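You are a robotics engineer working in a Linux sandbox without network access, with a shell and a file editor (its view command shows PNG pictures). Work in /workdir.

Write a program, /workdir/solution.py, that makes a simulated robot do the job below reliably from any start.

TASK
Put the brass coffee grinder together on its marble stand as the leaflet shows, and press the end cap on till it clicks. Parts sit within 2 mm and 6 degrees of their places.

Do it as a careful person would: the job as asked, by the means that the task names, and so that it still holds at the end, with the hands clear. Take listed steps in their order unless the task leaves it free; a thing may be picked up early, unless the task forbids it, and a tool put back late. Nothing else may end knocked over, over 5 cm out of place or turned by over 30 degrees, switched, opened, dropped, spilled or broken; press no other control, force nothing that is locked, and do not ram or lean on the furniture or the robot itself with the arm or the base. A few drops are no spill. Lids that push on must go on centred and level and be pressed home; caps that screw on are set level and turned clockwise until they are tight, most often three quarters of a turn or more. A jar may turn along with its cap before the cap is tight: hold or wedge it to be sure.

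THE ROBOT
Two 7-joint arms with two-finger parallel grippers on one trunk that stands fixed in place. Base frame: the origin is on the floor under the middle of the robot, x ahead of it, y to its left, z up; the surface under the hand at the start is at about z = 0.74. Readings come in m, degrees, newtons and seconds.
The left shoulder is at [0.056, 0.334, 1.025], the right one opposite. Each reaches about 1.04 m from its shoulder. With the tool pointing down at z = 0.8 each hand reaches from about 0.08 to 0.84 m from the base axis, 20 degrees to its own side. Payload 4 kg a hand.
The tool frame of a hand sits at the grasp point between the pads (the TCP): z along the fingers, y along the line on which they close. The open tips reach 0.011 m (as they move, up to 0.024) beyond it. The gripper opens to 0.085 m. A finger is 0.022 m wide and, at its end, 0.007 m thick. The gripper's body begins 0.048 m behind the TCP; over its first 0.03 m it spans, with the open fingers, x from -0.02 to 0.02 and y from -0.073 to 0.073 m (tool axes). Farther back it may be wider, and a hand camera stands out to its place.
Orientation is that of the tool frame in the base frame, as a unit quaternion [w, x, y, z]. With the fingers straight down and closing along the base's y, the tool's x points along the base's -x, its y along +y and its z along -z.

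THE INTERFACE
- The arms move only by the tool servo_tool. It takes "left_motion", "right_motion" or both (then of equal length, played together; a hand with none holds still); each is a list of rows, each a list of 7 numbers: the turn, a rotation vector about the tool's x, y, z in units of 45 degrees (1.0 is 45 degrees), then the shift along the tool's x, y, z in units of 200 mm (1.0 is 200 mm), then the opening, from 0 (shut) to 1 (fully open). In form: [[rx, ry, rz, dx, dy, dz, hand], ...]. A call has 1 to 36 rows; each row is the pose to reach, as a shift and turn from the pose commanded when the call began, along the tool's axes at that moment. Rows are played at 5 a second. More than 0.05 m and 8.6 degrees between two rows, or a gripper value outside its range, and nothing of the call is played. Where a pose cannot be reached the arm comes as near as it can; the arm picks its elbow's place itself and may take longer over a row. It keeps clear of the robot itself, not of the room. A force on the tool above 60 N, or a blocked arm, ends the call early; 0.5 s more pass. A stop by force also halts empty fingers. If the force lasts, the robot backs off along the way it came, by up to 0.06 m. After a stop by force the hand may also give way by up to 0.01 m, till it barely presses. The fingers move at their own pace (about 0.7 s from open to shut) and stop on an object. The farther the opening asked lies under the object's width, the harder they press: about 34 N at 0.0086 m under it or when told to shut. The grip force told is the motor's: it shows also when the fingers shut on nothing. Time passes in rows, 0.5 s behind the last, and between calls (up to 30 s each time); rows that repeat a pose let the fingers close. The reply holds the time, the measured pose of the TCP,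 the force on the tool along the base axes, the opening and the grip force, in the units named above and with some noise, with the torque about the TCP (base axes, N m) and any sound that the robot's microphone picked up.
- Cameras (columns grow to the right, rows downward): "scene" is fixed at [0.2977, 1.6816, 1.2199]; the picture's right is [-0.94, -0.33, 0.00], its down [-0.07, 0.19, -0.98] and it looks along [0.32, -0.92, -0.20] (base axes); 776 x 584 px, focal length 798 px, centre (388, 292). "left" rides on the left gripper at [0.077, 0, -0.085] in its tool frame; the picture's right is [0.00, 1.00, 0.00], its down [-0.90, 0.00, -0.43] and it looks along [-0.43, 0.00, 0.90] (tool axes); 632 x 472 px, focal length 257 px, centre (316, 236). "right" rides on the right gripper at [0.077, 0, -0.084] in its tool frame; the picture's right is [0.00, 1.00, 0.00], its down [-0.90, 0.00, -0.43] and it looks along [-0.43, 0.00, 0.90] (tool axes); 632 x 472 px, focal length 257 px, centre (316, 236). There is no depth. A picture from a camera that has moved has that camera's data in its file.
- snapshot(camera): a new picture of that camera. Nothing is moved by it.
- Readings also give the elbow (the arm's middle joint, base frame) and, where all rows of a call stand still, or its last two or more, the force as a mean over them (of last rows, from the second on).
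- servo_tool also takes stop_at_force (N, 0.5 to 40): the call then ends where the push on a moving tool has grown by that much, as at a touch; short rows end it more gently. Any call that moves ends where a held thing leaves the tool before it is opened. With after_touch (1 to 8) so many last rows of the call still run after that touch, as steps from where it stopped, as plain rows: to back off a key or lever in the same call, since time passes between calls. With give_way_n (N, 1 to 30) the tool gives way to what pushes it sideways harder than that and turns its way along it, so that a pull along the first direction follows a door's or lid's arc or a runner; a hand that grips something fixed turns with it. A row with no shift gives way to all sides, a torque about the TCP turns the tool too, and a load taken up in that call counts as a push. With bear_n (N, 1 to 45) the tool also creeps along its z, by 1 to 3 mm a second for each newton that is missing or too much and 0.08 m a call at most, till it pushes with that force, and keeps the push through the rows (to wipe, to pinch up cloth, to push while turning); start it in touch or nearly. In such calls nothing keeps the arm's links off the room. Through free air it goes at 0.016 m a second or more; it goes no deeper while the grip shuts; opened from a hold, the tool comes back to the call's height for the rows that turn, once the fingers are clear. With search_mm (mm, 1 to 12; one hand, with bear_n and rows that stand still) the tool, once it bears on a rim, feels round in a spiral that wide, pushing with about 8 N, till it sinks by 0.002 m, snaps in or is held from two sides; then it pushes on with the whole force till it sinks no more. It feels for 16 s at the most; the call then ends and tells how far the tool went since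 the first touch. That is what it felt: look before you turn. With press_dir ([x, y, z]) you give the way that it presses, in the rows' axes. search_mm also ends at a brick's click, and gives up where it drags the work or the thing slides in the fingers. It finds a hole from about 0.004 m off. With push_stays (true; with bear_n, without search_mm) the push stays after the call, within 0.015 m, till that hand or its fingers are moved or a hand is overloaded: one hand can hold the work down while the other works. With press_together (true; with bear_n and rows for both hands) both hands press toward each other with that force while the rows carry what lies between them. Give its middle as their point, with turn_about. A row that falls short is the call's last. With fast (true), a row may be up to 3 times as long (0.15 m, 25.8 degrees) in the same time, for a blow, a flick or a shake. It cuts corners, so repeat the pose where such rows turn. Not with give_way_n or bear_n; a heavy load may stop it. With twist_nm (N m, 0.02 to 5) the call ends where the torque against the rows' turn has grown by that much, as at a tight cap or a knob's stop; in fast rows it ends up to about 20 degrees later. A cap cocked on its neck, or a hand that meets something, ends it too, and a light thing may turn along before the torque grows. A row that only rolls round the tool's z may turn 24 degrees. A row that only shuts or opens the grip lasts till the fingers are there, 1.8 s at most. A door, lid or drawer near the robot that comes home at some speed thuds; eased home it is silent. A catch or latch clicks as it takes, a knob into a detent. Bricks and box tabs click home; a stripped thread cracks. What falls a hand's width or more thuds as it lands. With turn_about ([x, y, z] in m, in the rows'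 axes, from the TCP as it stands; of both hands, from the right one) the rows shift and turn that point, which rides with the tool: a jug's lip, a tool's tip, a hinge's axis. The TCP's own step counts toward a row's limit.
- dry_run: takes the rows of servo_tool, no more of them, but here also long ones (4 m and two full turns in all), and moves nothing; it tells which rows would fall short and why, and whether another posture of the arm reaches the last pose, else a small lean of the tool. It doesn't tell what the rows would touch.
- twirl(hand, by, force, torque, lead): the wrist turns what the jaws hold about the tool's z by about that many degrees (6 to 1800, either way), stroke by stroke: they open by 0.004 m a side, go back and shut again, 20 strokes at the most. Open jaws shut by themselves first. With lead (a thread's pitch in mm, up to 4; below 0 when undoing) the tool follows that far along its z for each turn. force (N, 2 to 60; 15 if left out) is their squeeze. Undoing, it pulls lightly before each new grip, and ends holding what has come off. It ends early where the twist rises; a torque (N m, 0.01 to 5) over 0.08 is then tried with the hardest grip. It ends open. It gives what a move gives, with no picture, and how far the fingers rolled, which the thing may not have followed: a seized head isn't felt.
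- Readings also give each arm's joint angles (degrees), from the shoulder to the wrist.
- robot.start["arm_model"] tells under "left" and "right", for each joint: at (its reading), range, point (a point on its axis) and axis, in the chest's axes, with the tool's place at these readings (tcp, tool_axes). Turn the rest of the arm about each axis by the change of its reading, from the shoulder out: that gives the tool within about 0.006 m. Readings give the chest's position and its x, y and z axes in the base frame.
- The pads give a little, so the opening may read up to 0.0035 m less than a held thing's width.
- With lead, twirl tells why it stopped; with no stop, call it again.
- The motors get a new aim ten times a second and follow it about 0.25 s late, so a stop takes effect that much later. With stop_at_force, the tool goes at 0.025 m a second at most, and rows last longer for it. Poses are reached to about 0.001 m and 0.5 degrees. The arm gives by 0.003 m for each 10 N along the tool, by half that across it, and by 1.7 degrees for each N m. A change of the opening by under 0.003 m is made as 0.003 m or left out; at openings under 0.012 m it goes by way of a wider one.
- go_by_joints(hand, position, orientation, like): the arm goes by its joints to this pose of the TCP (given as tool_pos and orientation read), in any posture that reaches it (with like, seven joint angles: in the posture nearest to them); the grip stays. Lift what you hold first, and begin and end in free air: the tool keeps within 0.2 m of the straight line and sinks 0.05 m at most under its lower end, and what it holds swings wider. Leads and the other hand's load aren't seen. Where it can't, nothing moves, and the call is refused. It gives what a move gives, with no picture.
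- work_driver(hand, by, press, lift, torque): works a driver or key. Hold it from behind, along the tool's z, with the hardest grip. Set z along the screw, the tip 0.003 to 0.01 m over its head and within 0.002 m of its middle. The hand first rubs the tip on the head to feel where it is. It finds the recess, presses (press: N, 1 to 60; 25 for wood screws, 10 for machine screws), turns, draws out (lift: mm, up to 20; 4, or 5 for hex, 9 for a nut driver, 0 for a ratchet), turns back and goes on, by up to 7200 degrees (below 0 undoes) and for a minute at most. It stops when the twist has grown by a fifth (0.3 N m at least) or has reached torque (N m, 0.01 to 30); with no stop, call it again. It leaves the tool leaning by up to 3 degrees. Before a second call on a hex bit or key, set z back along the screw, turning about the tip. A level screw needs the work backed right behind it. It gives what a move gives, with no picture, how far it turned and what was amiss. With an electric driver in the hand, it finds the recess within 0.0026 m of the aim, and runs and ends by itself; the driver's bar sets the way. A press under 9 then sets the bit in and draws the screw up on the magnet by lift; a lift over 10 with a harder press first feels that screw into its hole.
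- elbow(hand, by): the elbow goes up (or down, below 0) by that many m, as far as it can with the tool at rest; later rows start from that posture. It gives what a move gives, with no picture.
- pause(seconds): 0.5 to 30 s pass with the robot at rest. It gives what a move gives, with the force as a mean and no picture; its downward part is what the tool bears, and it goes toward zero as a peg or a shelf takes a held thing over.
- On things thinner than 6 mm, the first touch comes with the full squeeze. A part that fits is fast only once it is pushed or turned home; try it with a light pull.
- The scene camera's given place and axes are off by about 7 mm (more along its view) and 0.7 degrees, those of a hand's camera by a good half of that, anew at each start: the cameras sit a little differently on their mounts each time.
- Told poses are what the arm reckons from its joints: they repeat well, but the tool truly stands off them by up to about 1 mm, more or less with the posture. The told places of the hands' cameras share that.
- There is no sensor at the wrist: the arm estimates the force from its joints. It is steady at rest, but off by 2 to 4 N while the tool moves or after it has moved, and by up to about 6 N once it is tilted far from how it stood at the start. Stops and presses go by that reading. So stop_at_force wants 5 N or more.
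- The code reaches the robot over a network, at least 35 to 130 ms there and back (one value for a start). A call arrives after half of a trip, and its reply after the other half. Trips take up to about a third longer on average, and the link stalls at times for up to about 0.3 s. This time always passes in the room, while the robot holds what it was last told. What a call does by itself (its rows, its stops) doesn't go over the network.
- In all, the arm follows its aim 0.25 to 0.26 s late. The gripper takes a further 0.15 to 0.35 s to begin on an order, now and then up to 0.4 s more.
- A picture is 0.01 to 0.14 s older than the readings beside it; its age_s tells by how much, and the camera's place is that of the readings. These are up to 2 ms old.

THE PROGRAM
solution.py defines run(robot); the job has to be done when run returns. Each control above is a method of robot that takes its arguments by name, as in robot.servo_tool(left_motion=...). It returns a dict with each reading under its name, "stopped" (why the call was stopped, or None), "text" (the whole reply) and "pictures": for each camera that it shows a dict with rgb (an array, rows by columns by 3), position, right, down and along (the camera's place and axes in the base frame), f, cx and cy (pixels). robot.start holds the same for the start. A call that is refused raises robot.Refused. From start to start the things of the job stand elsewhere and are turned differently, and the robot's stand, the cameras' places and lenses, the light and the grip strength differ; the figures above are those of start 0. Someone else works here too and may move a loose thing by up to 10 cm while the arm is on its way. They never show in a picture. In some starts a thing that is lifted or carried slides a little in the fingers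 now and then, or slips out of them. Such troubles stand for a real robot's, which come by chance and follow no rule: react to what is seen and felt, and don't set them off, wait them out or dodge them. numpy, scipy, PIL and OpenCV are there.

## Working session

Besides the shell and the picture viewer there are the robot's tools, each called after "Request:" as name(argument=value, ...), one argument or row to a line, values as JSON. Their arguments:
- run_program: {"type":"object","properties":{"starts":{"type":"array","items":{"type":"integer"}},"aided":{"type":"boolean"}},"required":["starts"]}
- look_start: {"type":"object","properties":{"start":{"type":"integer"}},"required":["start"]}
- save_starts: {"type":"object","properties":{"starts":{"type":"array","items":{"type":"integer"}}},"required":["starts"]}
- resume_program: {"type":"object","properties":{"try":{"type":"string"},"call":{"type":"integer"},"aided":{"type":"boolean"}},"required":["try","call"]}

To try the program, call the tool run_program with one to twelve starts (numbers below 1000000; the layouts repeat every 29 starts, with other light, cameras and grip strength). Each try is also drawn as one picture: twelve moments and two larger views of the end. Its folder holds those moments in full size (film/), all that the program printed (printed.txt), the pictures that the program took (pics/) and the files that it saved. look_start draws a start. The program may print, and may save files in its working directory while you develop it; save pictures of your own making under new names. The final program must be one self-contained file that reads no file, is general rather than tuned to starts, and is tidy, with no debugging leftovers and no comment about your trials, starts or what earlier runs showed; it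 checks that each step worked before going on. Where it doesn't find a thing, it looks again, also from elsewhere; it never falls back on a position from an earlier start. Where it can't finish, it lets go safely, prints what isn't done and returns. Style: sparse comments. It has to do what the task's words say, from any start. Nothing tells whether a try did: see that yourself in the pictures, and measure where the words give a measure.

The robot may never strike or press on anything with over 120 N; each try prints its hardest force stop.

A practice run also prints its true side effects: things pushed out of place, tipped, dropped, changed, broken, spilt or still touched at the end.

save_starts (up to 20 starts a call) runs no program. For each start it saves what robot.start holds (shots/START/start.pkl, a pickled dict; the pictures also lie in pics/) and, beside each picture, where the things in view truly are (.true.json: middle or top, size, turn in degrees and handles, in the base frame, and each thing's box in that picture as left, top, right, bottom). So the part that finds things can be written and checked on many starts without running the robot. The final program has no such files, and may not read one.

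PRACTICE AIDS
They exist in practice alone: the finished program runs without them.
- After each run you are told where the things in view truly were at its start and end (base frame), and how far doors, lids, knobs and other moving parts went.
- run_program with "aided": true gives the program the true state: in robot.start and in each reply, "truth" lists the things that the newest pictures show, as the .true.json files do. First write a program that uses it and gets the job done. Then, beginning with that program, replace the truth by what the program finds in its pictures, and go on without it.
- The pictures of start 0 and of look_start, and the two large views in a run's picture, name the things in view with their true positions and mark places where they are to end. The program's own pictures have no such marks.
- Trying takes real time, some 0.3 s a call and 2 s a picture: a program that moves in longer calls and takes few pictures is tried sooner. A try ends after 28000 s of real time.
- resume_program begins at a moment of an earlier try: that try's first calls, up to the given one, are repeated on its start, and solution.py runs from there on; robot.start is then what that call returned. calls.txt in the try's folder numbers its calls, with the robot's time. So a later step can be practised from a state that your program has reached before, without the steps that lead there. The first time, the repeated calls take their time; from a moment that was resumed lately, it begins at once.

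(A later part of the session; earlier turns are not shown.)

```bash
cd /workdir; ls; wc -l src/*; cat build.sh; cat src/a_geom.py src/b_view.py
```

```text
aid.py
base.py
build.sh
dev.py
ed.py
ex1.py
ex2.py
ex3.py
grip.pkl
kin.py
learn_grip.py
m1.txt
m2.txt
meas.py
mock.py
mont.py
pics
refine.py
runs
shots
solution.py
src
start0
summ.py
t1.py
t10.py
t11.py
t12.py
t13.py
t14.py
t15.py
t16.py
t17.py
t18.py
t19.py
t2.py
t20.py
t21.py
t22.py
t3.py
t4.py
t5.py
t6.py
t7.py
t8.py
t9.py
tab.py
  107 src/a_geom.py
  142 src/b_view.py
  146 src/c_shapes.py
  101 src/d_parts.py
  170 src/e_fit.py
  119 src/f_arm.py
  236 src/g_rig.py
  147 src/h_plan.py
  207 src/i_find.py
  370 src/j_job.py
 1745 total
#!/bin/bash
# build.sh [final|log|aided]
cd /workdir
python - "$1" <<'P'
import glob,sys
s='\n\n'.join(open(f).read().strip('\n')+'\n' for f in sorted(glob.glob('src/[a-z]_*.py')))
if sys.argv[1]!='final': s+=f"\n\nAIDED = {sys.argv[1]=='aided'}\n"+open('aid.py').read()
open('solution.py','w').write(s); compile(s,'solution.py','exec'); print(s.count('\n'),'lines')
P
"""Assembles the brass coffee grinder on its marble stand.

Each hand camera is calibrated on its own fingers. Parts are found by colour and measured by
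fitting their outlines; one hand sets a part while both cameras compare it with its seat.
"""
import copy
import functools
import itertools

import cv2
import numpy as np
from scipy.spatial import ConvexHull
from scipy.spatial.transform import Rotation

MM = 0.001
EX, EY, EZ = np.eye(3)
CORNERS = np.array(list(itertools.product((-1, 1), repeat=3)))
HEADINGS = np.arange(-180, 180, 15)
TOOL_DOWN = np.diag([-1.0, 1.0, -1.0])


class Trouble(Exception):
    """A step did not work."""


def unit(v):
    return v / (np.linalg.norm(v, axis=-1, keepdims=True) + 1e-12)


def turn(rotvec):
    return Rotation.from_rotvec(rotvec).as_matrix()


def rotvec(R):
    return Rotation.from_matrix(R).as_rotvec()


def spin(axis, degrees):
    return turn(np.multiply.outer(np.radians(degrees), axis))


def angle(a, b):
    return float(np.degrees(np.arccos(np.clip(unit(a) @ unit(b), -1, 1))))


def swing(a, b):
    """The shortest turn that takes direction a to direction b."""
    axis = np.cross(a, b)
    return spin(unit(axis) if np.linalg.norm(axis) > 1e-9 else EX, angle(a, b))


def bearing(v):
    return float(np.degrees(np.arctan2(v[1], v[0])))


def wrap(degrees, period=360):
    return (degrees + period / 2) % period - period / 2


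def ramp(x, low, high):
    return np.clip((x - low) / (high - low), 0, 1)


def flat(v):
    return v * [1, 1, 0]


def toward(heading):
    return spin(EZ, heading) @ EX


def leaning(heading, lean):
    """Tool axes with the fingers leaning out toward the heading, the camera behind them."""
    return spin(EZ, heading) @ spin(EY, -lean) @ TOOL_DOWN


class Pose:
    def __init__(self, p=(0, 0, 0), R=np.eye(3)):
        self.p, self.R = np.array(p, float), np.array(R, float)

    def __matmul__(self, other):
        return Pose(self.to_world(other.p), self.R @ other.R)

    def __add__(self, shift):
        return Pose(self.p + shift, self.R)

    def inverse(self):
        return Pose(-self.p @ self.R, self.R.T)

    def to_world(self, points):
        return points @ self.R.T + self.p

    def to_local(self, points):
        return (points - self.p) @ self.R

    def blend(self, other, t):
        return Pose(self.p + t * (other.p - self.p), self.R @ turn(t * rotvec(self.R.T @ other.R)))

    @property
    def axis(self):
        return self.R[:, 2]

    @property
    def tilt(self):
        return angle(self.axis, EZ)


# Pictures and outline fitting

class View:
    """A picture with its camera's pose and whatever of the hands hides things in it."""

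    def __init__(self, picture, camera, hands=()):
        self.rgb = np.ascontiguousarray(picture["rgb"][..., :3])
        self.f = picture["f"]
        self.centre = np.array([picture["cx"], picture["cy"]]) - 0.5
        self.camera, self.hands = camera, list(hands)
        self.smooth = cv2.GaussianBlur(self.rgb.astype(np.float32), (0, 0), 0.6)
        self.fields, self.painted = {0: self.edge_field()}, {}

    def shifted(self, shift):
        """The view with its camera, and the hand that bears it, moved."""
        view = copy.copy(self)
        view.camera = self.camera + shift
        view.hands = [(tool + shift * self.rides_on(tool), width) for tool, width in self.hands]
        view.__dict__.pop("hand_range", None)
        return view

    def rides_on(self, tool):
        return np.linalg.norm(tool.to_local(self.camera.p) - MOUNT.p) < 0.03

    def edge_field(self):
        """Edge direction as a doubled angle, of length one on a clear edge."""
        mix = np.array([[0.35, 0.4, 0.25], [1.2, -1.2, 0], [0.4, 0.6, -1.0]], np.float32)
        level = cv2.GaussianBlur(self.smooth, (0, 0), 4) + 12
        gx = cv2.Scharr(self.smooth, -1, 1, 0, scale=1 / 32) / level @ mix.T
        gy = cv2.Scharr(self.smooth, -1, 0, 1, scale=1 / 32) / level @ mix.T
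        xx, yy, xy = (gx * gx).sum(2), (gy * gy).sum(2), (gx * gy).sum(2)
        nearby = cv2.GaussianBlur(cv2.dilate(xx + yy, np.ones((3, 3))), (0, 0), 1.0)
        return np.dstack([xx - yy, 2 * xy]) / (nearby + 0.04 ** 2)[..., None]

    def field(self, blur):
        if blur not in self.fields:
            self.fields[blur] = cv2.GaussianBlur(self.fields[0], (0, 0), blur)
        return self.fields[blur]

    def pixel_rays(self):
        rows, columns = np.indices(self.rgb.shape[:2])
        return self.rays(np.dstack([columns, rows]))

    def hand_range(self):
        """For each pixel, how far away a hand blocks the view."""
        ranges = np.full(self.rgb.shape[:2], 9.0, np.float32)
        for tool, width in self.hands:
            eye, (centres, halves) = tool.to_local(self.camera.p), hand_boxes(width)
            own = self.rides_on(tool)
            for centre, half in list(zip(centres, halves + (0.3 if own else 0.7) * MM))[:12 if own else None]:
                corners = tool.to_world(centre + half * CORNERS)
                if self.camera.to_local(corners)[:, 2].max() > 0:
                    uv = np.clip(self.project(corners), 0, 1000).astype(int)
                    window = np.s_[uv[:, 1].min():uv[:, 1].max() + 2, uv[:, 0].min():uv[:, 0].max() + 2]
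                    enter, leave = box_span(eye, self.pixel_rays[window] @ tool.R, centre, half)
                    ranges[window] = np.minimum(ranges[window], np.where((enter < leave) & (leave > 0), enter, 9))
        return ranges

    def paints(self):
        """How much each pixel looks like each material, taking the table as the neutral colour."""
        r, g, b = np.moveaxis(np.log(self.smooth + 6), 2, 0)
        colour = np.dstack([r - g, g - b, (r + g + b) / 3])
        ground = self.on_level(self.project(self.camera.p + self.pixel_rays[::6, ::6]), TABLE)
        table = (np.abs(ground[..., :2] - [0.62, 0]) < [0.27, 0.6]).all(-1) & (self.hand_range[::6, ::6] > 1)
        colour -= np.median(colour[::6, ::6][table | (table.sum() < 50)], 0)
        red, yellow, light = np.moveaxis(colour, 2, 0)
        vivid, hue = ramp(np.hypot(red, yellow), 0.15, 0.4), np.degrees(np.arctan2(yellow, red))

        def hued(middle, spread):
            return vivid * np.exp(-(wrap(hue - middle) / spread) ** 4)

        warm, grey = hued(40, 75), ramp(-red - yellow, -0.05, 0.35) * ramp(-red - yellow, 0.9, 0.6)
        dark = ramp(-light, -0.3, 1.5) * (1 - warm)
        return {"gold": hued(85, 32), "copper": hued(30, 24), "red": hued(-12, 22), "dark": dark,
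                "blue": hued(-115, 40) * ramp(-red - yellow, 0.5, 0.8), "vivid": vivid * (1 - hued(-125, 30)),
                "light": light, "grey": grey, "white": grey * ramp(light, -0.9, -0.3)}

    def paint(self, mix):
        """A mix of paints and a weight that is zero on the hands, premultiplied."""
        key = tuple(mix.items())
        if key not in self.painted:
            free = (self.hand_range > 1).astype(np.float32)
            mixed = sum(share * self.paints[name] for name, share in key)
            self.painted[key] = np.dstack([mixed * free, free]).astype(np.float32)
        return self.painted[key]

    def project(self, points):
        d = self.camera.to_local(points)
        return d[..., :2] / np.maximum(d[..., 2:], 1e-3) * self.f + self.centre

    def rays(self, uv):
        d = (np.asarray(uv, float) - self.centre) / self.f
        return unit(np.concatenate([d, np.ones_like(d[..., :1])], -1) @ self.camera.R.T)

    def on_level(self, uv, z):
        d = self.rays(uv)
        return self.camera.p + d * ((z - self.camera.p[2]) / np.minimum(d[..., 2:], -1e-3))

    def frames(self, uv, margin=3):
        return ((uv > margin) & (uv < np.array(self.rgb.shape[1::-1]) - margin)).all(-1)

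    def edge_strength(self, uv, normals, blur=0):
        e = sample(self.field(blur), uv)
        nx, ny = normals[..., 0], normals[..., 1]
        return e[..., 0] * (nx * nx - ny * ny) + e[..., 1] * (2 * nx * ny)

    def nearest_edges(self, uv, normals, reach):
        """For each point, the offset along its normal to a like edge, and that edge's strength."""
        steps = np.arange(-reach - 0.5, reach + 0.75, 0.5)
        s = self.edge_strength(uv[:, None] + steps[:, None] * normals[:, None], normals[:, None])
        mid = s[:, 1:-1]
        peaks = np.where((mid >= s[:, :-2]) & (mid >= s[:, 2:]), mid, 0)
        k = (peaks * np.exp(-(steps[1:-1] / reach) ** 2)).argmax(1)
        i = np.arange(len(uv))
        before, after = s[i, k], s[i, k + 2]
        vertex = 0.25 * (before - after) / np.minimum(before + after - 2 * mid[i, k], -1e-6)
        return steps[k + 1] + np.clip(vertex, -0.25, 0.25), np.clip(peaks[i, k], 0, 1)


def sample(image, uv):
    grid = np.ascontiguousarray(uv.reshape(len(uv) if uv.ndim > 2 else 1, -1, 2), np.float32)
    return cv2.remap(image, grid, None, cv2.INTER_LINEAR).reshape(uv.shape[:-1] + image.shape[2:])


def normals_of(uv, uv_ahead):
    return unit(uv_ahead - uv)[..., ::-1] * [1, -1]


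def robust_step(J, offsets, weights, scale, pull):
    """One least-squares step in units of the prior's spread; pull is the way back to the prior."""
    step = np.zeros(J.shape[1])
    for k in (2.0, 1.4, 1.0):
        w = weights / (1 + ((offsets - J @ step) / (k * scale)) ** 2)
        w = w / (4 * scale) ** 2
        H = (J.T * w) @ J + np.eye(len(step))
        step = np.linalg.solve(H, (J.T * w) @ offsets + pull)
    return step
```

```bash
cd /workdir; cat src/c_shapes.py src/d_parts.py src/e_fit.py
```

```text
# Shapes, given in mm

class Lathe:
    """A solid of revolution; its (radius, height) profile runs anticlockwise."""
    CELL = 0.2 * MM

    def __init__(self, profile, painted=(), at=(0, 0, 0)):
        self.profile, self.at = np.array(profile, float) * MM, np.array(at, float) * MM
        self.painted = np.array(painted, float).reshape(-1, 2) * MM
        self.sides = np.roll(self.profile, -1, 0) - self.profile
        self.faces = unit(self.sides)[:, ::-1] * [1, -1]
        radius, (low, high) = self.profile[:, 0].max(), (self.profile[:, 1].min(), self.profile[:, 1].max())
        self.centre = self.at + [0, 0, (low + high) / 2]
        self.half = np.array([radius, radius, (high - low) / 2])
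        self.section = np.zeros((int(high / self.CELL) + 4, int(radius / self.CELL) + 3), np.uint8)
        cv2.fillPoly(self.section, [np.round(self.profile / self.CELL + [0, 1]).astype(np.int32)], 1)
        self.section = cv2.erode(self.section, np.ones((3, 3)))

    def contains(self, points):
        d = (points - self.at) / self.CELL
        row = np.clip(d[..., 2] + 1.5, 0, self.section.shape[0] - 1).astype(int)
        column = np.minimum(np.hypot(d[..., 0], d[..., 1]) + 0.5, self.section.shape[1] - 1).astype(int)
        return self.section[row, column] > 0

    def outline(self, eye, spacing):
        """Points, tangents and weights of the rims and flanks that may show from the eye."""
        eye = eye - self.at
        reach, azimuth = np.hypot(*eye[:2]) + 1e-9, np.arctan2(eye[1], eye[0])
        rims = [(v, self.faces[i - 1], self.faces[i]) for i, v in enumerate(self.profile) if v[0] > 0]
        rims += [(v, EX[:2], EX[:2]) for v in self.painted]
        out = []
        for (r, z), a, b in rims:
            phi = np.linspace(0, 2 * np.pi, 2 * int(np.pi * r / spacing + 5), endpoint=False)
            ahead, above = reach * np.cos(phi) - r, eye[2] - z
            front_a, front_b = a[0] * ahead + a[1] * above > 0, b[0] * ahead + b[1] * above > 0
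            crease = 0.6 if a @ b > 0.999 else 0.5 * np.sqrt(min(1, 1 - a @ b))
            weight = np.where(front_a & front_b, crease, 1.0 * (front_a != front_b))
            c, s = np.cos(phi + azimuth), np.sin(phi + azimuth)
            out.append(np.c_[r * c, r * s, z + 0 * c, -s, c, 0 * c, weight])
        for (r, z), side, face in zip(self.profile, self.sides, self.faces):
            count = int(np.hypot(*side) / spacing + 0.5)
            cosine = (r - face[1] * (eye[2] - z) / face[0]) / reach if abs(face[0]) > 0.05 else 2
            if count and abs(cosine) < 1 and r + side[0] / 2 > 0:
                t = (np.arange(count)[:, None] + 0.5) / count
                for phi in azimuth + np.arccos(cosine) * np.array([-1, 1]):
                    plane = np.array([[np.cos(phi), np.sin(phi), 0], EZ])
                    out.append(np.c_[([r, z] + t * side) @ plane, np.tile(unit(side) @ plane, (count, 1)), 1 + 0 * t])
        out = np.vstack(out)
        out[:, :3] += self.at
        return out

    def hull(self, spacing):
        """Points on the outer faces and rims."""
        out = []
        for start, side, face in zip(self.profile, self.sides, self.faces):
            steps = np.linspace(0, 1, int(np.hypot(*side) / spacing + 2))[:, None]
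            for r, z in start + steps * side if face[0] > -0.01 else []:
                phi = np.linspace(0, 2 * np.pi, int(2 * np.pi * r / spacing + 4), endpoint=False)
                out.append(np.c_[r * np.cos(phi), r * np.sin(phi), z + 0 * phi])
        return np.unique(np.vstack(out).round(6), axis=0) + self.at


class Block:
    def __init__(self, low, high):
        low, high = np.array(low, float) * MM, np.array(high, float) * MM
        self.centre, self.half = (low + high) / 2, np.abs(high - low) / 2

    def contains(self, points):
        return (np.abs(points - self.centre) < self.half - 0.2 * MM).all(-1)

    def outline(self, eye, spacing):
        out = []
        for k, sa, sb in itertools.product(range(3), (-1, 1), (-1, 1)):
            along, a, b = np.eye(3)[k], np.eye(3)[k - 1] * sa, np.eye(3)[k - 2] * sb
            middle = self.centre + (a + b) * self.half
            fronts = int((eye - middle) @ a > 0) + int((eye - middle) @ b > 0)
            count = max(1, int(2 * self.half[k] / spacing))
            t = (2 * np.arange(count)[:, None] + 1) / count - 1
            out.append(np.c_[middle + t * along * self.half, np.tile(along, (count, 1)), (0, 1, 0.5)[fronts] + 0 * t])
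        return np.vstack(out)

    def hull(self, spacing):
        return box_edges(self.centre, self.half, spacing)


def box_edges(centre, half, spacing):
    """Points along the edges of a box."""
    out = []
    for k in range(3):
        spans = [np.linspace(-1, 1, int(2 * half[k] / spacing + 2)) if i == k else (-1, 1) for i in range(3)]
        out.append(np.array(list(itertools.product(*spans))))
    return centre + half * np.vstack(out)


def box_gap(points, centres, halves, far=0.05):
    """The least distance between points and boxes, negative inside, and no more than far."""
    low, high = (centres - halves).min(0) - far, (centres + halves).max(0) + far
    d = np.abs(points[((points > low) & (points < high)).all(1), None] - centres) - halves
    depth = d.max(2)
    d = d[depth < min(far, max(0, depth.min(initial=far)) * 1.8 + 1e-9)]
    return (np.linalg.norm(np.maximum(d, 0), axis=1) + np.minimum(d.max(1), 0)).min(initial=far)


def box_span(origin, directions, centre, half):
    """Where rays enter and leave a box, in lengths of their directions."""
    inverse = 1 / np.where(np.abs(directions) < 1e-9, 1e-9, directions)
    a, b = (centre - half - origin) * inverse, (centre + half - origin) * inverse
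    return np.minimum(a, b).max(-1), np.maximum(a, b).min(-1)


class Shape:
    """A part in its own frame: z up its axis, the origin at its foot.

    paint: the mix of colours it shows; tip: another mix for its last solid;
    mark: a mix that is stronger at one height on its wall than at another.
    """

    def __init__(self, name, *solids, paint=None, tip=None, mark=None):
        self.name, self.solids, self.mark = name, solids, mark
        self.radius = solids[0].half[0]
        self.height = max(s.centre[2] + s.half[2] for s in solids)
        self.hull = np.vstack([s.hull(4 * MM) for s in solids])
        self.middle = (self.hull.min(0) + self.hull.max(0)).round(3) / 2
        self.reach = np.linalg.norm(self.hull - self.middle, axis=1).max()
        self.boxes = np.array([s.centre for s in solids]), np.array([s.half for s in solids])
        pieces = [h[ConvexHull(h).vertices] for h in (s.hull(7 * MM) for s in solids)]
        self.patches = [(paint, pieces[:-1]), (tip, pieces[-1:])] if tip else [(paint, pieces)]

    def hides(self, points, eye):
        hidden = np.zeros(len(points), bool)
        rays = unit(eye - points)
        for solid in self.solids:
            enter, leave = box_span(points, rays, solid.centre, solid.half)
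            enter = np.maximum(enter, 0.4 * MM)
            met = np.flatnonzero((leave > enter) & ~hidden)
            if len(met):
                t = enter[met, None] + (leave - enter)[met, None] * np.linspace(0, 1, 40) ** 1.5
                hidden[met] = solid.contains(points[met, None] + t[..., None] * rays[met, None]).any(1)
        return hidden

    def outline(self, eye, spacing):
        out = np.vstack([s.outline(eye, spacing) for s in self.solids])
        out = out[out[:, 6] > 0.1]
        return out[~self.hides(out[:, :3], eye)]


WALL = 22.65


def bearing_solids(bore):
    rim = Lathe([(16, 0), (18.2, 0), (19.2, 1), (19.2, 6), (WALL, 6), (WALL, 12), (19.2, 12), (19.2, 15.2),
                 (18.4, 16), (16, 16)])
    return rim, Lathe([(bore, 0), (7.5, 0), (7.5, 16), (bore + 1.4, 16), (bore, 14.6)])


STAND = Shape("marble stand", Lathe(
    [(0, 0), (62, 0), (62, 27), (59.5, 30), (25.3, 30), (23.4, 28), (23.4, 12), (0, 12)]), paint=dict(white=1))
CUP = Shape("cup", Lathe(
    [(0, 0), (21, 0), (WALL, 2.5), (WALL, 50), (20, 50), (20, 3), (0, 3)], painted=[(WALL, 23.5), (WALL, 44.5)]),
    paint=dict(gold=0.8, blue=1.2), mark=(dict(blue=0.4), 35, 15))
BLACK = Shape("black bearing", *bearing_solids(3.6), paint=dict(dark=1.4))
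SPINDLE = Shape("spindle", Lathe([(0, 0), (1.8, 0), (3, 1.2), (3, 14), (13, 14), (6, 34), (4, 35), (0, 35)]), Lathe(
    [(0, 35), (4, 35), (4, 126), (2.5, 126), (2.5, 147.2), (1.8, 148), (0, 148)]),
    Block((-2.8, -2.8, 126), (2.8, 2.8, 138.5)), paint=dict(dark=2.2, grey=0.5))
RING = Shape("burr ring", Lathe(
    [(20, 0), (WALL, 0), (WALL, 18), (18.8, 18), (18.8, 24), (14.5, 24), (10.5, 18), (14.5, 3.5), (20, 3.5)]),
    paint=dict(grey=0.9, dark=0.8))
BARREL = Shape("barrel", Lathe([(20, 0), (WALL, 0), (WALL, 62), (20, 62)]),
               paint=dict(gold=0.9, blue=-2), mark=(dict(light=0.4), 27, 35))
COPPER = Shape("copper bearing", *bearing_solids(4.6), paint=dict(copper=1.2))
LID = Shape("lid", Lathe(
    [(20, 0), (WALL, 0), (WALL, 4.5), (20.4, 10.6), (14.9, 15.5), (8, 19.2), (8, 21), (4.5, 21), (4.5, 15),
     (20, 6)]), paint=dict(gold=1, blue=-2))
COLLAR = Shape("red collar", Lathe([(5.7, 0), (9.2, 0), (9.2, 8), (5.7, 8), (4.5, 6.8), (4.5, 1.2)]),
               paint=dict(red=1.2))
CRANK = Shape("crank", Lathe([(3.1, 0), (8.9, 0), (8.9, 12), (3.1, 12)]), Block((7, -5, 0.5), (72, 5, 3)),
              Lathe([(0, 3), (5, 3), (8, 9.6), (8, 24.2), (4.5, 29), (0, 29)], at=(65, 0, 0)),
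              paint=dict(gold=0.9), tip=dict(dark=0.8))
CAP = Shape("end cap", Lathe([(2.6, 0), (7.6, 0), (7.6, 13), (3.8, 18), (0, 18), (0, 10), (2.6, 10)]),
            paint=dict(dark=1.5))
ORDER = [STAND, CUP, BLACK, SPINDLE, RING, BARREL, COPPER, LID, COLLAR, CRANK, CAP]
BOARD = Shape("board", Block((-165, -415, 0), (165, 415, 12)))
HOLDER = Shape("holder", Lathe([(3.5, 0), (16, 0), (16, 15), (3.5, 15)]))
HOLDER_ON_BOARD = Pose([-0.015, -0.16, BOARD.height])
TABLE = 0.74
FULL_OPEN = 0.085


class Step:
    """How a part is taken and where it goes. Lengths in mm; seats and entries count from the stand's foot.

    band: the stretch of its axis that can be gripped; lowest: how far down the pads may reach
    when it is seated; guides: what it slides on or into, each with the height at which its foot enters;
    drop: how far over its seat it is let go; period: after how many degrees it looks the same.
    """

    def __init__(self, part, width, band, lowest, seat, guides, drop=0.5, period=0, lean=30):
        self.part, self.period, self.lean = part, period, lean
        self.width, self.band, self.lowest = width * MM, np.array(band) * MM, lowest * MM
        self.seat, self.drop = seat * MM, drop * MM
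        self.guides = [(guide, entry * MM) for guide, entry in guides]
        self.wide = min(FULL_OPEN, self.width + 0.026)


TIP, SQUARE = (SPINDLE, 206), 196.5 * MM
STEPS = [
    Step(CUP, 46, (24, 50), 20, 12, [(STAND, 30)]),
    Step(BLACK, 46, (6, 12), 4.5, 56, [(CUP, 62)], drop=2),
    Step(SPINDLE, 8, (70, 110), 60, 58, [(BLACK, 72)], period=90, lean=45),
    Step(RING, 46, (0, 18), 1.5, 68, [(BLACK, 72)]),
    Step(BARREL, 46, (20, 58), 10, 86, [(RING, 92)], lean=45),
    Step(COPPER, 46, (6, 12), 4.5, 142, [TIP, (BARREL, 148)], drop=2),
    Step(LID, 46, (0, 4.5), 1, 154, [TIP, (COPPER, 158)], lean=10),
    Step(COLLAR, 18.6, (0, 8), 1, 175, [TIP]),
    Step(CRANK, 18, (0, 12), 1, 184, [TIP], period=360),
    Step(CAP, 15.6, (0, 13), 5.5, 197, [TIP], drop=0, lean=0)]

# Straight edges of one open finger and the palm, in the tool frame
FINGER_EDGES = np.array([
    [[-11, 42.5, 7.5], [-11, 42.5, -25.5]], [[6.6, 42.5, 11], [-4.6, 42.5, 11]],
    [[9.47, 42.83, 9.25], [9.72, 49.45, 9.03]], [[11, 48.75, 5.8], [11, 48.88, -25.2]],
    [[11, 43.7, 6.3], [11, 43.7, -25.3]], [[11, 44.7, -26.45], [11, 48.9, -26.5]],
    [[16.66, 28.71, -49.53], [17.2, 19.45, -60.34]], [[17.05, 37.7, -57.06], [16.96, 30.33, -65.72]],
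    [[10.11, 8.02, -48.29], [10.19, 14.97, -48.32]], [[10.3, 0.6, -50.29], [10.13, 5.81, -48.84]],
    [[11.84, 73.19, -42.65], [11.91, 71.8, -53.08]]]) * MM
MOUNT = Pose([0.0768, 0, -0.0845], spin(EY, -25.46) @ spin(EZ, 90))


def fingertip(width):
    """How far the pads reach beyond the TCP at this opening."""
    return np.sqrt(0.0572 ** 2 - (width / 2 - 0.005) ** 2) - 0.0322


def hand_boxes(width):
    """The hand as boxes in the tool frame (centres, half sizes); the first two are the pads."""
    y, z = width / 2 / MM, fingertip(width) / MM
    finger = [(-11, 11, y, y + 7, z - 37.5, z), (-8, 8, y + 7, y + 13, z - 38, z - 4),
              (-19.5, 19.5, y + 1, y + 16, z - 52, z - 37), (-14, 14, y + 10, y + 32, z - 60, z - 38),
              (-19.5, 19.5, 0.5 * y + 3, 0.7 * y + 42, -92, z - 52)]
    boxes = [b for x0, x1, y0, y1, z0, z1 in finger for b in ((x0, x1, y0, y1, z0, z1), (x0, x1, -y1, -y0, z0, z1))]
    boxes += [(-11, 11, -30, 30, -70, -48), (-19.5, 19.5, -40, 40, -100, -66), (-38, 38, -38, 38, -200, -100),
              (-45, 45, -45, 45, -330, -200), (-53, -30, -18, 18, -119, -83), (30, 76, -46, 46, -166, -140),
              (30, 70, -5, 5, -124, -100), (66, 97, -12, 12, -113, -82)]
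    boxes = np.array(boxes).reshape(-1, 3, 2) * MM
    return boxes.mean(2), (boxes[..., 1] - boxes[..., 0]) / 2


def calibrate(views):
    """The camera's true place on its hand, from pictures of the open fingers."""
    t = np.linspace(0, 1, 10)[:, None]
    edges = np.vstack([FINGER_EDGES, FINGER_EDGES * [1, -1, 1]])
    points = np.vstack([a + t * (b - a) for a, b in edges])
    ahead = points + np.repeat(unit(edges[:, 1] - edges[:, 0]), len(t), 0) * 1e-4
    spread = np.r_[4 * MM * np.ones(3), np.radians([0.3, 0.3, 0.3])]

    def mount(x):
        return MOUNT @ Pose(MOUNT.R.T @ (x * spread)[:3], turn((x * spread)[3:]))

    def project(x, p):
        d = mount(x).to_local(p)
        return d[..., :2] / d[..., 2:] * views[0].f + views[0].centre

    x = np.zeros(6)
    shifts = np.array(list(itertools.product(*[np.arange(-12, 12.1, 1.25)] * 2, range(-14, 15, 2)))) * MM
    normals = normals_of(project(x, points), project(x, ahead))
    uv = project(x, points[::2] - shifts[:, None])
    x[:3] = shifts[sum(v.edge_strength(uv, normals[::2], 2).mean(1) for v in views).argmax()] / spread[:3]
    for reach in (5, 3, 2, 2, 1.5, 1.5):
        uv = project(x, points)
        normals = normals_of(uv, project(x, ahead))
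        J = np.stack([((project(x + 1e-3 * e, points) - uv) * normals).sum(1) * 1e3 for e in np.eye(6)], 1)
        offsets, strength = np.hstack([v.nearest_edges(uv, normals, reach) for v in views])
        weights = strength * np.tile(views[0].frames(uv), len(views))
        x = x + robust_step(np.tile(J, (len(views), 1)), offsets, weights, reach / 5, -x)
    return mount(x)


def in_sight(view, points, others=()):
    """Which points lie in the picture with no hand or other thing before them."""
    uv = view.project(points)
    seen = view.frames(uv) & (view.camera.to_local(points)[:, 2] > 0.02)
    u, v = np.rint(uv[seen]).astype(int).T
    seen[seen] = np.linalg.norm(points[seen] - view.camera.p, axis=1) < view.hand_range[v, u]
    for shape, pose in others:
        seen[seen] = ~shape.hides(pose.to_local(points[seen]), pose.to_local(view.camera.p))
    return seen


def visible_outline(view, shape, pose, others=(), spacing=1.5):
    """World points, picture normals and weights of a part's outline."""
    eye = pose.to_local(view.camera.p)
    out = shape.outline(eye, spacing * np.linalg.norm(eye - shape.middle) / view.f)
    points, tangents = pose.to_world(out[:, :3]), out[:, 3:6] @ pose.R.T
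    seen = in_sight(view, points, [other for other in others if other[0] is not shape])
    points, tangents = points[seen], tangents[seen]
    uv, ahead = view.project(points), view.project(points + 1e-4 * tangents)
    length = np.linalg.norm(ahead - uv, axis=1) * np.linalg.norm(points - view.camera.p, axis=1) / (1e-4 * view.f)
    return points, normals_of(uv, ahead), out[seen, 6] * np.minimum(length, 1)


def freedom(shift, tilt, yaw=0.0, axes=np.eye(3)):
    """The motions a fit may use, one spread each: shifts (mm) and turns (degrees) along the axes."""
    spreads = np.r_[np.ones(3) * shift * MM, np.radians(np.r_[np.ones(2) * tilt, yaw])]
    return (np.kron(np.eye(2), axes.T) * spreads[:, None])[spreads > 0]


def moved(pose, twist, pivot):
    R = turn(twist[3:])
    return Pose(pivot + R @ (pose.p - pivot) + twist[:3], R @ pose.R)


def support(views, shape, pose, others=()):
    """The share of the outline that lies on edges, for each view that shows enough of it."""
    shares = []
    for view in views:
        points, normals, weights = visible_outline(view, shape, pose, others)
        if weights.sum() > 8:
            offsets, strength = view.nearest_edges(view.project(points), normals, 1.5)
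            shares.append(np.average(strength * np.exp(-(offsets / 1.2) ** 2), weights=weights))
    return shares


def fit(views, shape, pose, free, others=(), reaches=(4, 3, 2, 1.5), pivot=None, prior=None):
    """Pulls a part's outline onto the edges in the views; returns its pose."""
    pivot, prior = shape.middle if pivot is None else pivot, prior or pose
    off = np.r_[pose.to_world(pivot) - prior.to_world(pivot), rotvec(pose.R @ prior.R.T)]
    x = np.linalg.lstsq(free.T, off, rcond=None)[0]
    for reach in reaches:
        centre, rows = pose.to_world(pivot), []
        for view in views:
            points, normals, weights = visible_outline(view, shape, pose, others)
            if len(points):
                uv = view.project(points)
                motion = free[:, None, :3] + np.cross(free[:, None, 3:], points - centre)
                J = ((view.project(points + 1e-3 * motion) - uv) * normals).sum(-1).T * 1e3
                offsets, strength = view.nearest_edges(uv, normals, reach)
                rows.append(np.c_[J, offsets, weights * strength])
        if not rows:
            break
        rows = np.vstack(rows)
        step = robust_step(rows[:, :-2], rows[:, -2], rows[:, -1], reach / 3, -x)
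        x, pose = x + step, moved(pose, step @ free, centre)
    return pose


def slide(views, items, shifts, others=(), blur=1.0):
    """How well the outlines of the (shape, pose) items meet edges at each of the shifts."""
    total, weight = np.zeros(len(shifts)), 1e-6
    for view, (shape, pose) in itertools.product(views, items):
        points, normals, weights = visible_outline(view, shape, pose, others, 2.5)
        if len(points):
            total += view.edge_strength(view.project(points + shifts[:, None]), normals, blur) @ weights
            weight += weights.sum()
    return total / weight


def sweep(views, points, tangents, shifts, blur):
    """Like slide, for a figure that looks the same from anywhere and shifts of any length."""
    points, total, weight = points + shifts[..., None, :], 0, 3
    for view in views:
        uv = view.project(points)
        seen = sample(view.hand_range, uv) > 8
        normals = normals_of(uv, view.project(points + tangents * MM))
        total, weight = total + (view.edge_strength(uv, normals, blur) * seen).sum(-1), weight + seen.sum(-1)
    return total / weight


def contrast(views, shape, pose, shifts):
    """How much more of the part's colours lies within its silhouette than around it, at each shift."""
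    total, weight, middle = np.zeros(len(shifts)), 0.1, pose.to_world(shape.middle)
    for view, (mix, pieces) in itertools.product(views, shape.patches):
        pieces = [view.project(pose.to_world(piece)) for piece in pieces]
        low, high = np.vstack(pieces).min(0), np.vstack(pieces).max(0)
        if (high - low).max() > 600:
            continue
        cell = min(np.sqrt((high - low).prod()) / 16, 2.5)
        mask = np.zeros(((high - low)[::-1] / cell + 10).astype(int), np.uint8)
        for piece in pieces:
            cv2.fillConvexPoly(mask, cv2.convexHull(np.rint((piece - low) / cell + 4).astype(np.int32)), 1)
        offsets = low - 4 * cell + view.project(middle + shifts)[:, None] - view.project(middle)
        means, shares = [], []
        for region in (mask, cv2.dilate(mask, np.ones((7, 7))) - mask):
            uv = np.argwhere(region)[:, ::-1] * cell
            paint, free = sample(view.paint(mix), offsets + uv[::len(uv) // 150 + 1]).mean(1).T
            means, shares = means + [paint / (free + 1e-3)], shares + [free]
        share = ramp(np.minimum(*shares), 0.3, 1) * (0.3 / np.linalg.norm(middle - view.camera.p)) ** 2
        total, weight = total + share * (means[0] - means[1]), weight + share / len(shape.patches)
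    return total / weight


def marking(views, shape, pose):
    """Above zero where the part's wall shows its mark the right way up."""
    if not shape.mark:
        return 0
    (mix, *heights), around, total, weight = shape.mark, toward(np.arange(0, 360, 4)), 0, 1
    rings = pose.to_world(np.array([around * shape.radius + height * MM * EZ for height in heights]))
    for view in views:
        facing = ramp((unit(view.camera.p - rings[0]) * (around @ pose.R.T)).sum(1), 0.2, 0.6)
        facing *= in_sight(view, rings[0]) & in_sight(view, rings[1])
        strong, weak = sample(view.paint(mix), view.project(rings))[..., 0]
        total, weight = total + facing @ (strong - weak), weight + facing.sum()
    return total / weight


def likeness(views, shape, pose, others=()):
    """How much the pictures show the part at this pose, by edges and colours; near one at best."""
    shares = support(views, shape, pose, others)
    colours = contrast(views, shape, pose, np.zeros((1, 3)))[0]
    return np.sum(shares) / (len(shares) + 0.1) + 0.7 * min(colours, 0.8) + marking(views, shape, pose)


def grid(half, step, axes=np.eye(3)):
    """Shifts within half (mm, for each axis) at the given step (mm)."""
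    spans = [np.arange(-int(h / step), int(h / step) + 1) * step for h in half]
    return np.array(list(itertools.product(*spans))) * MM @ axes.T
```

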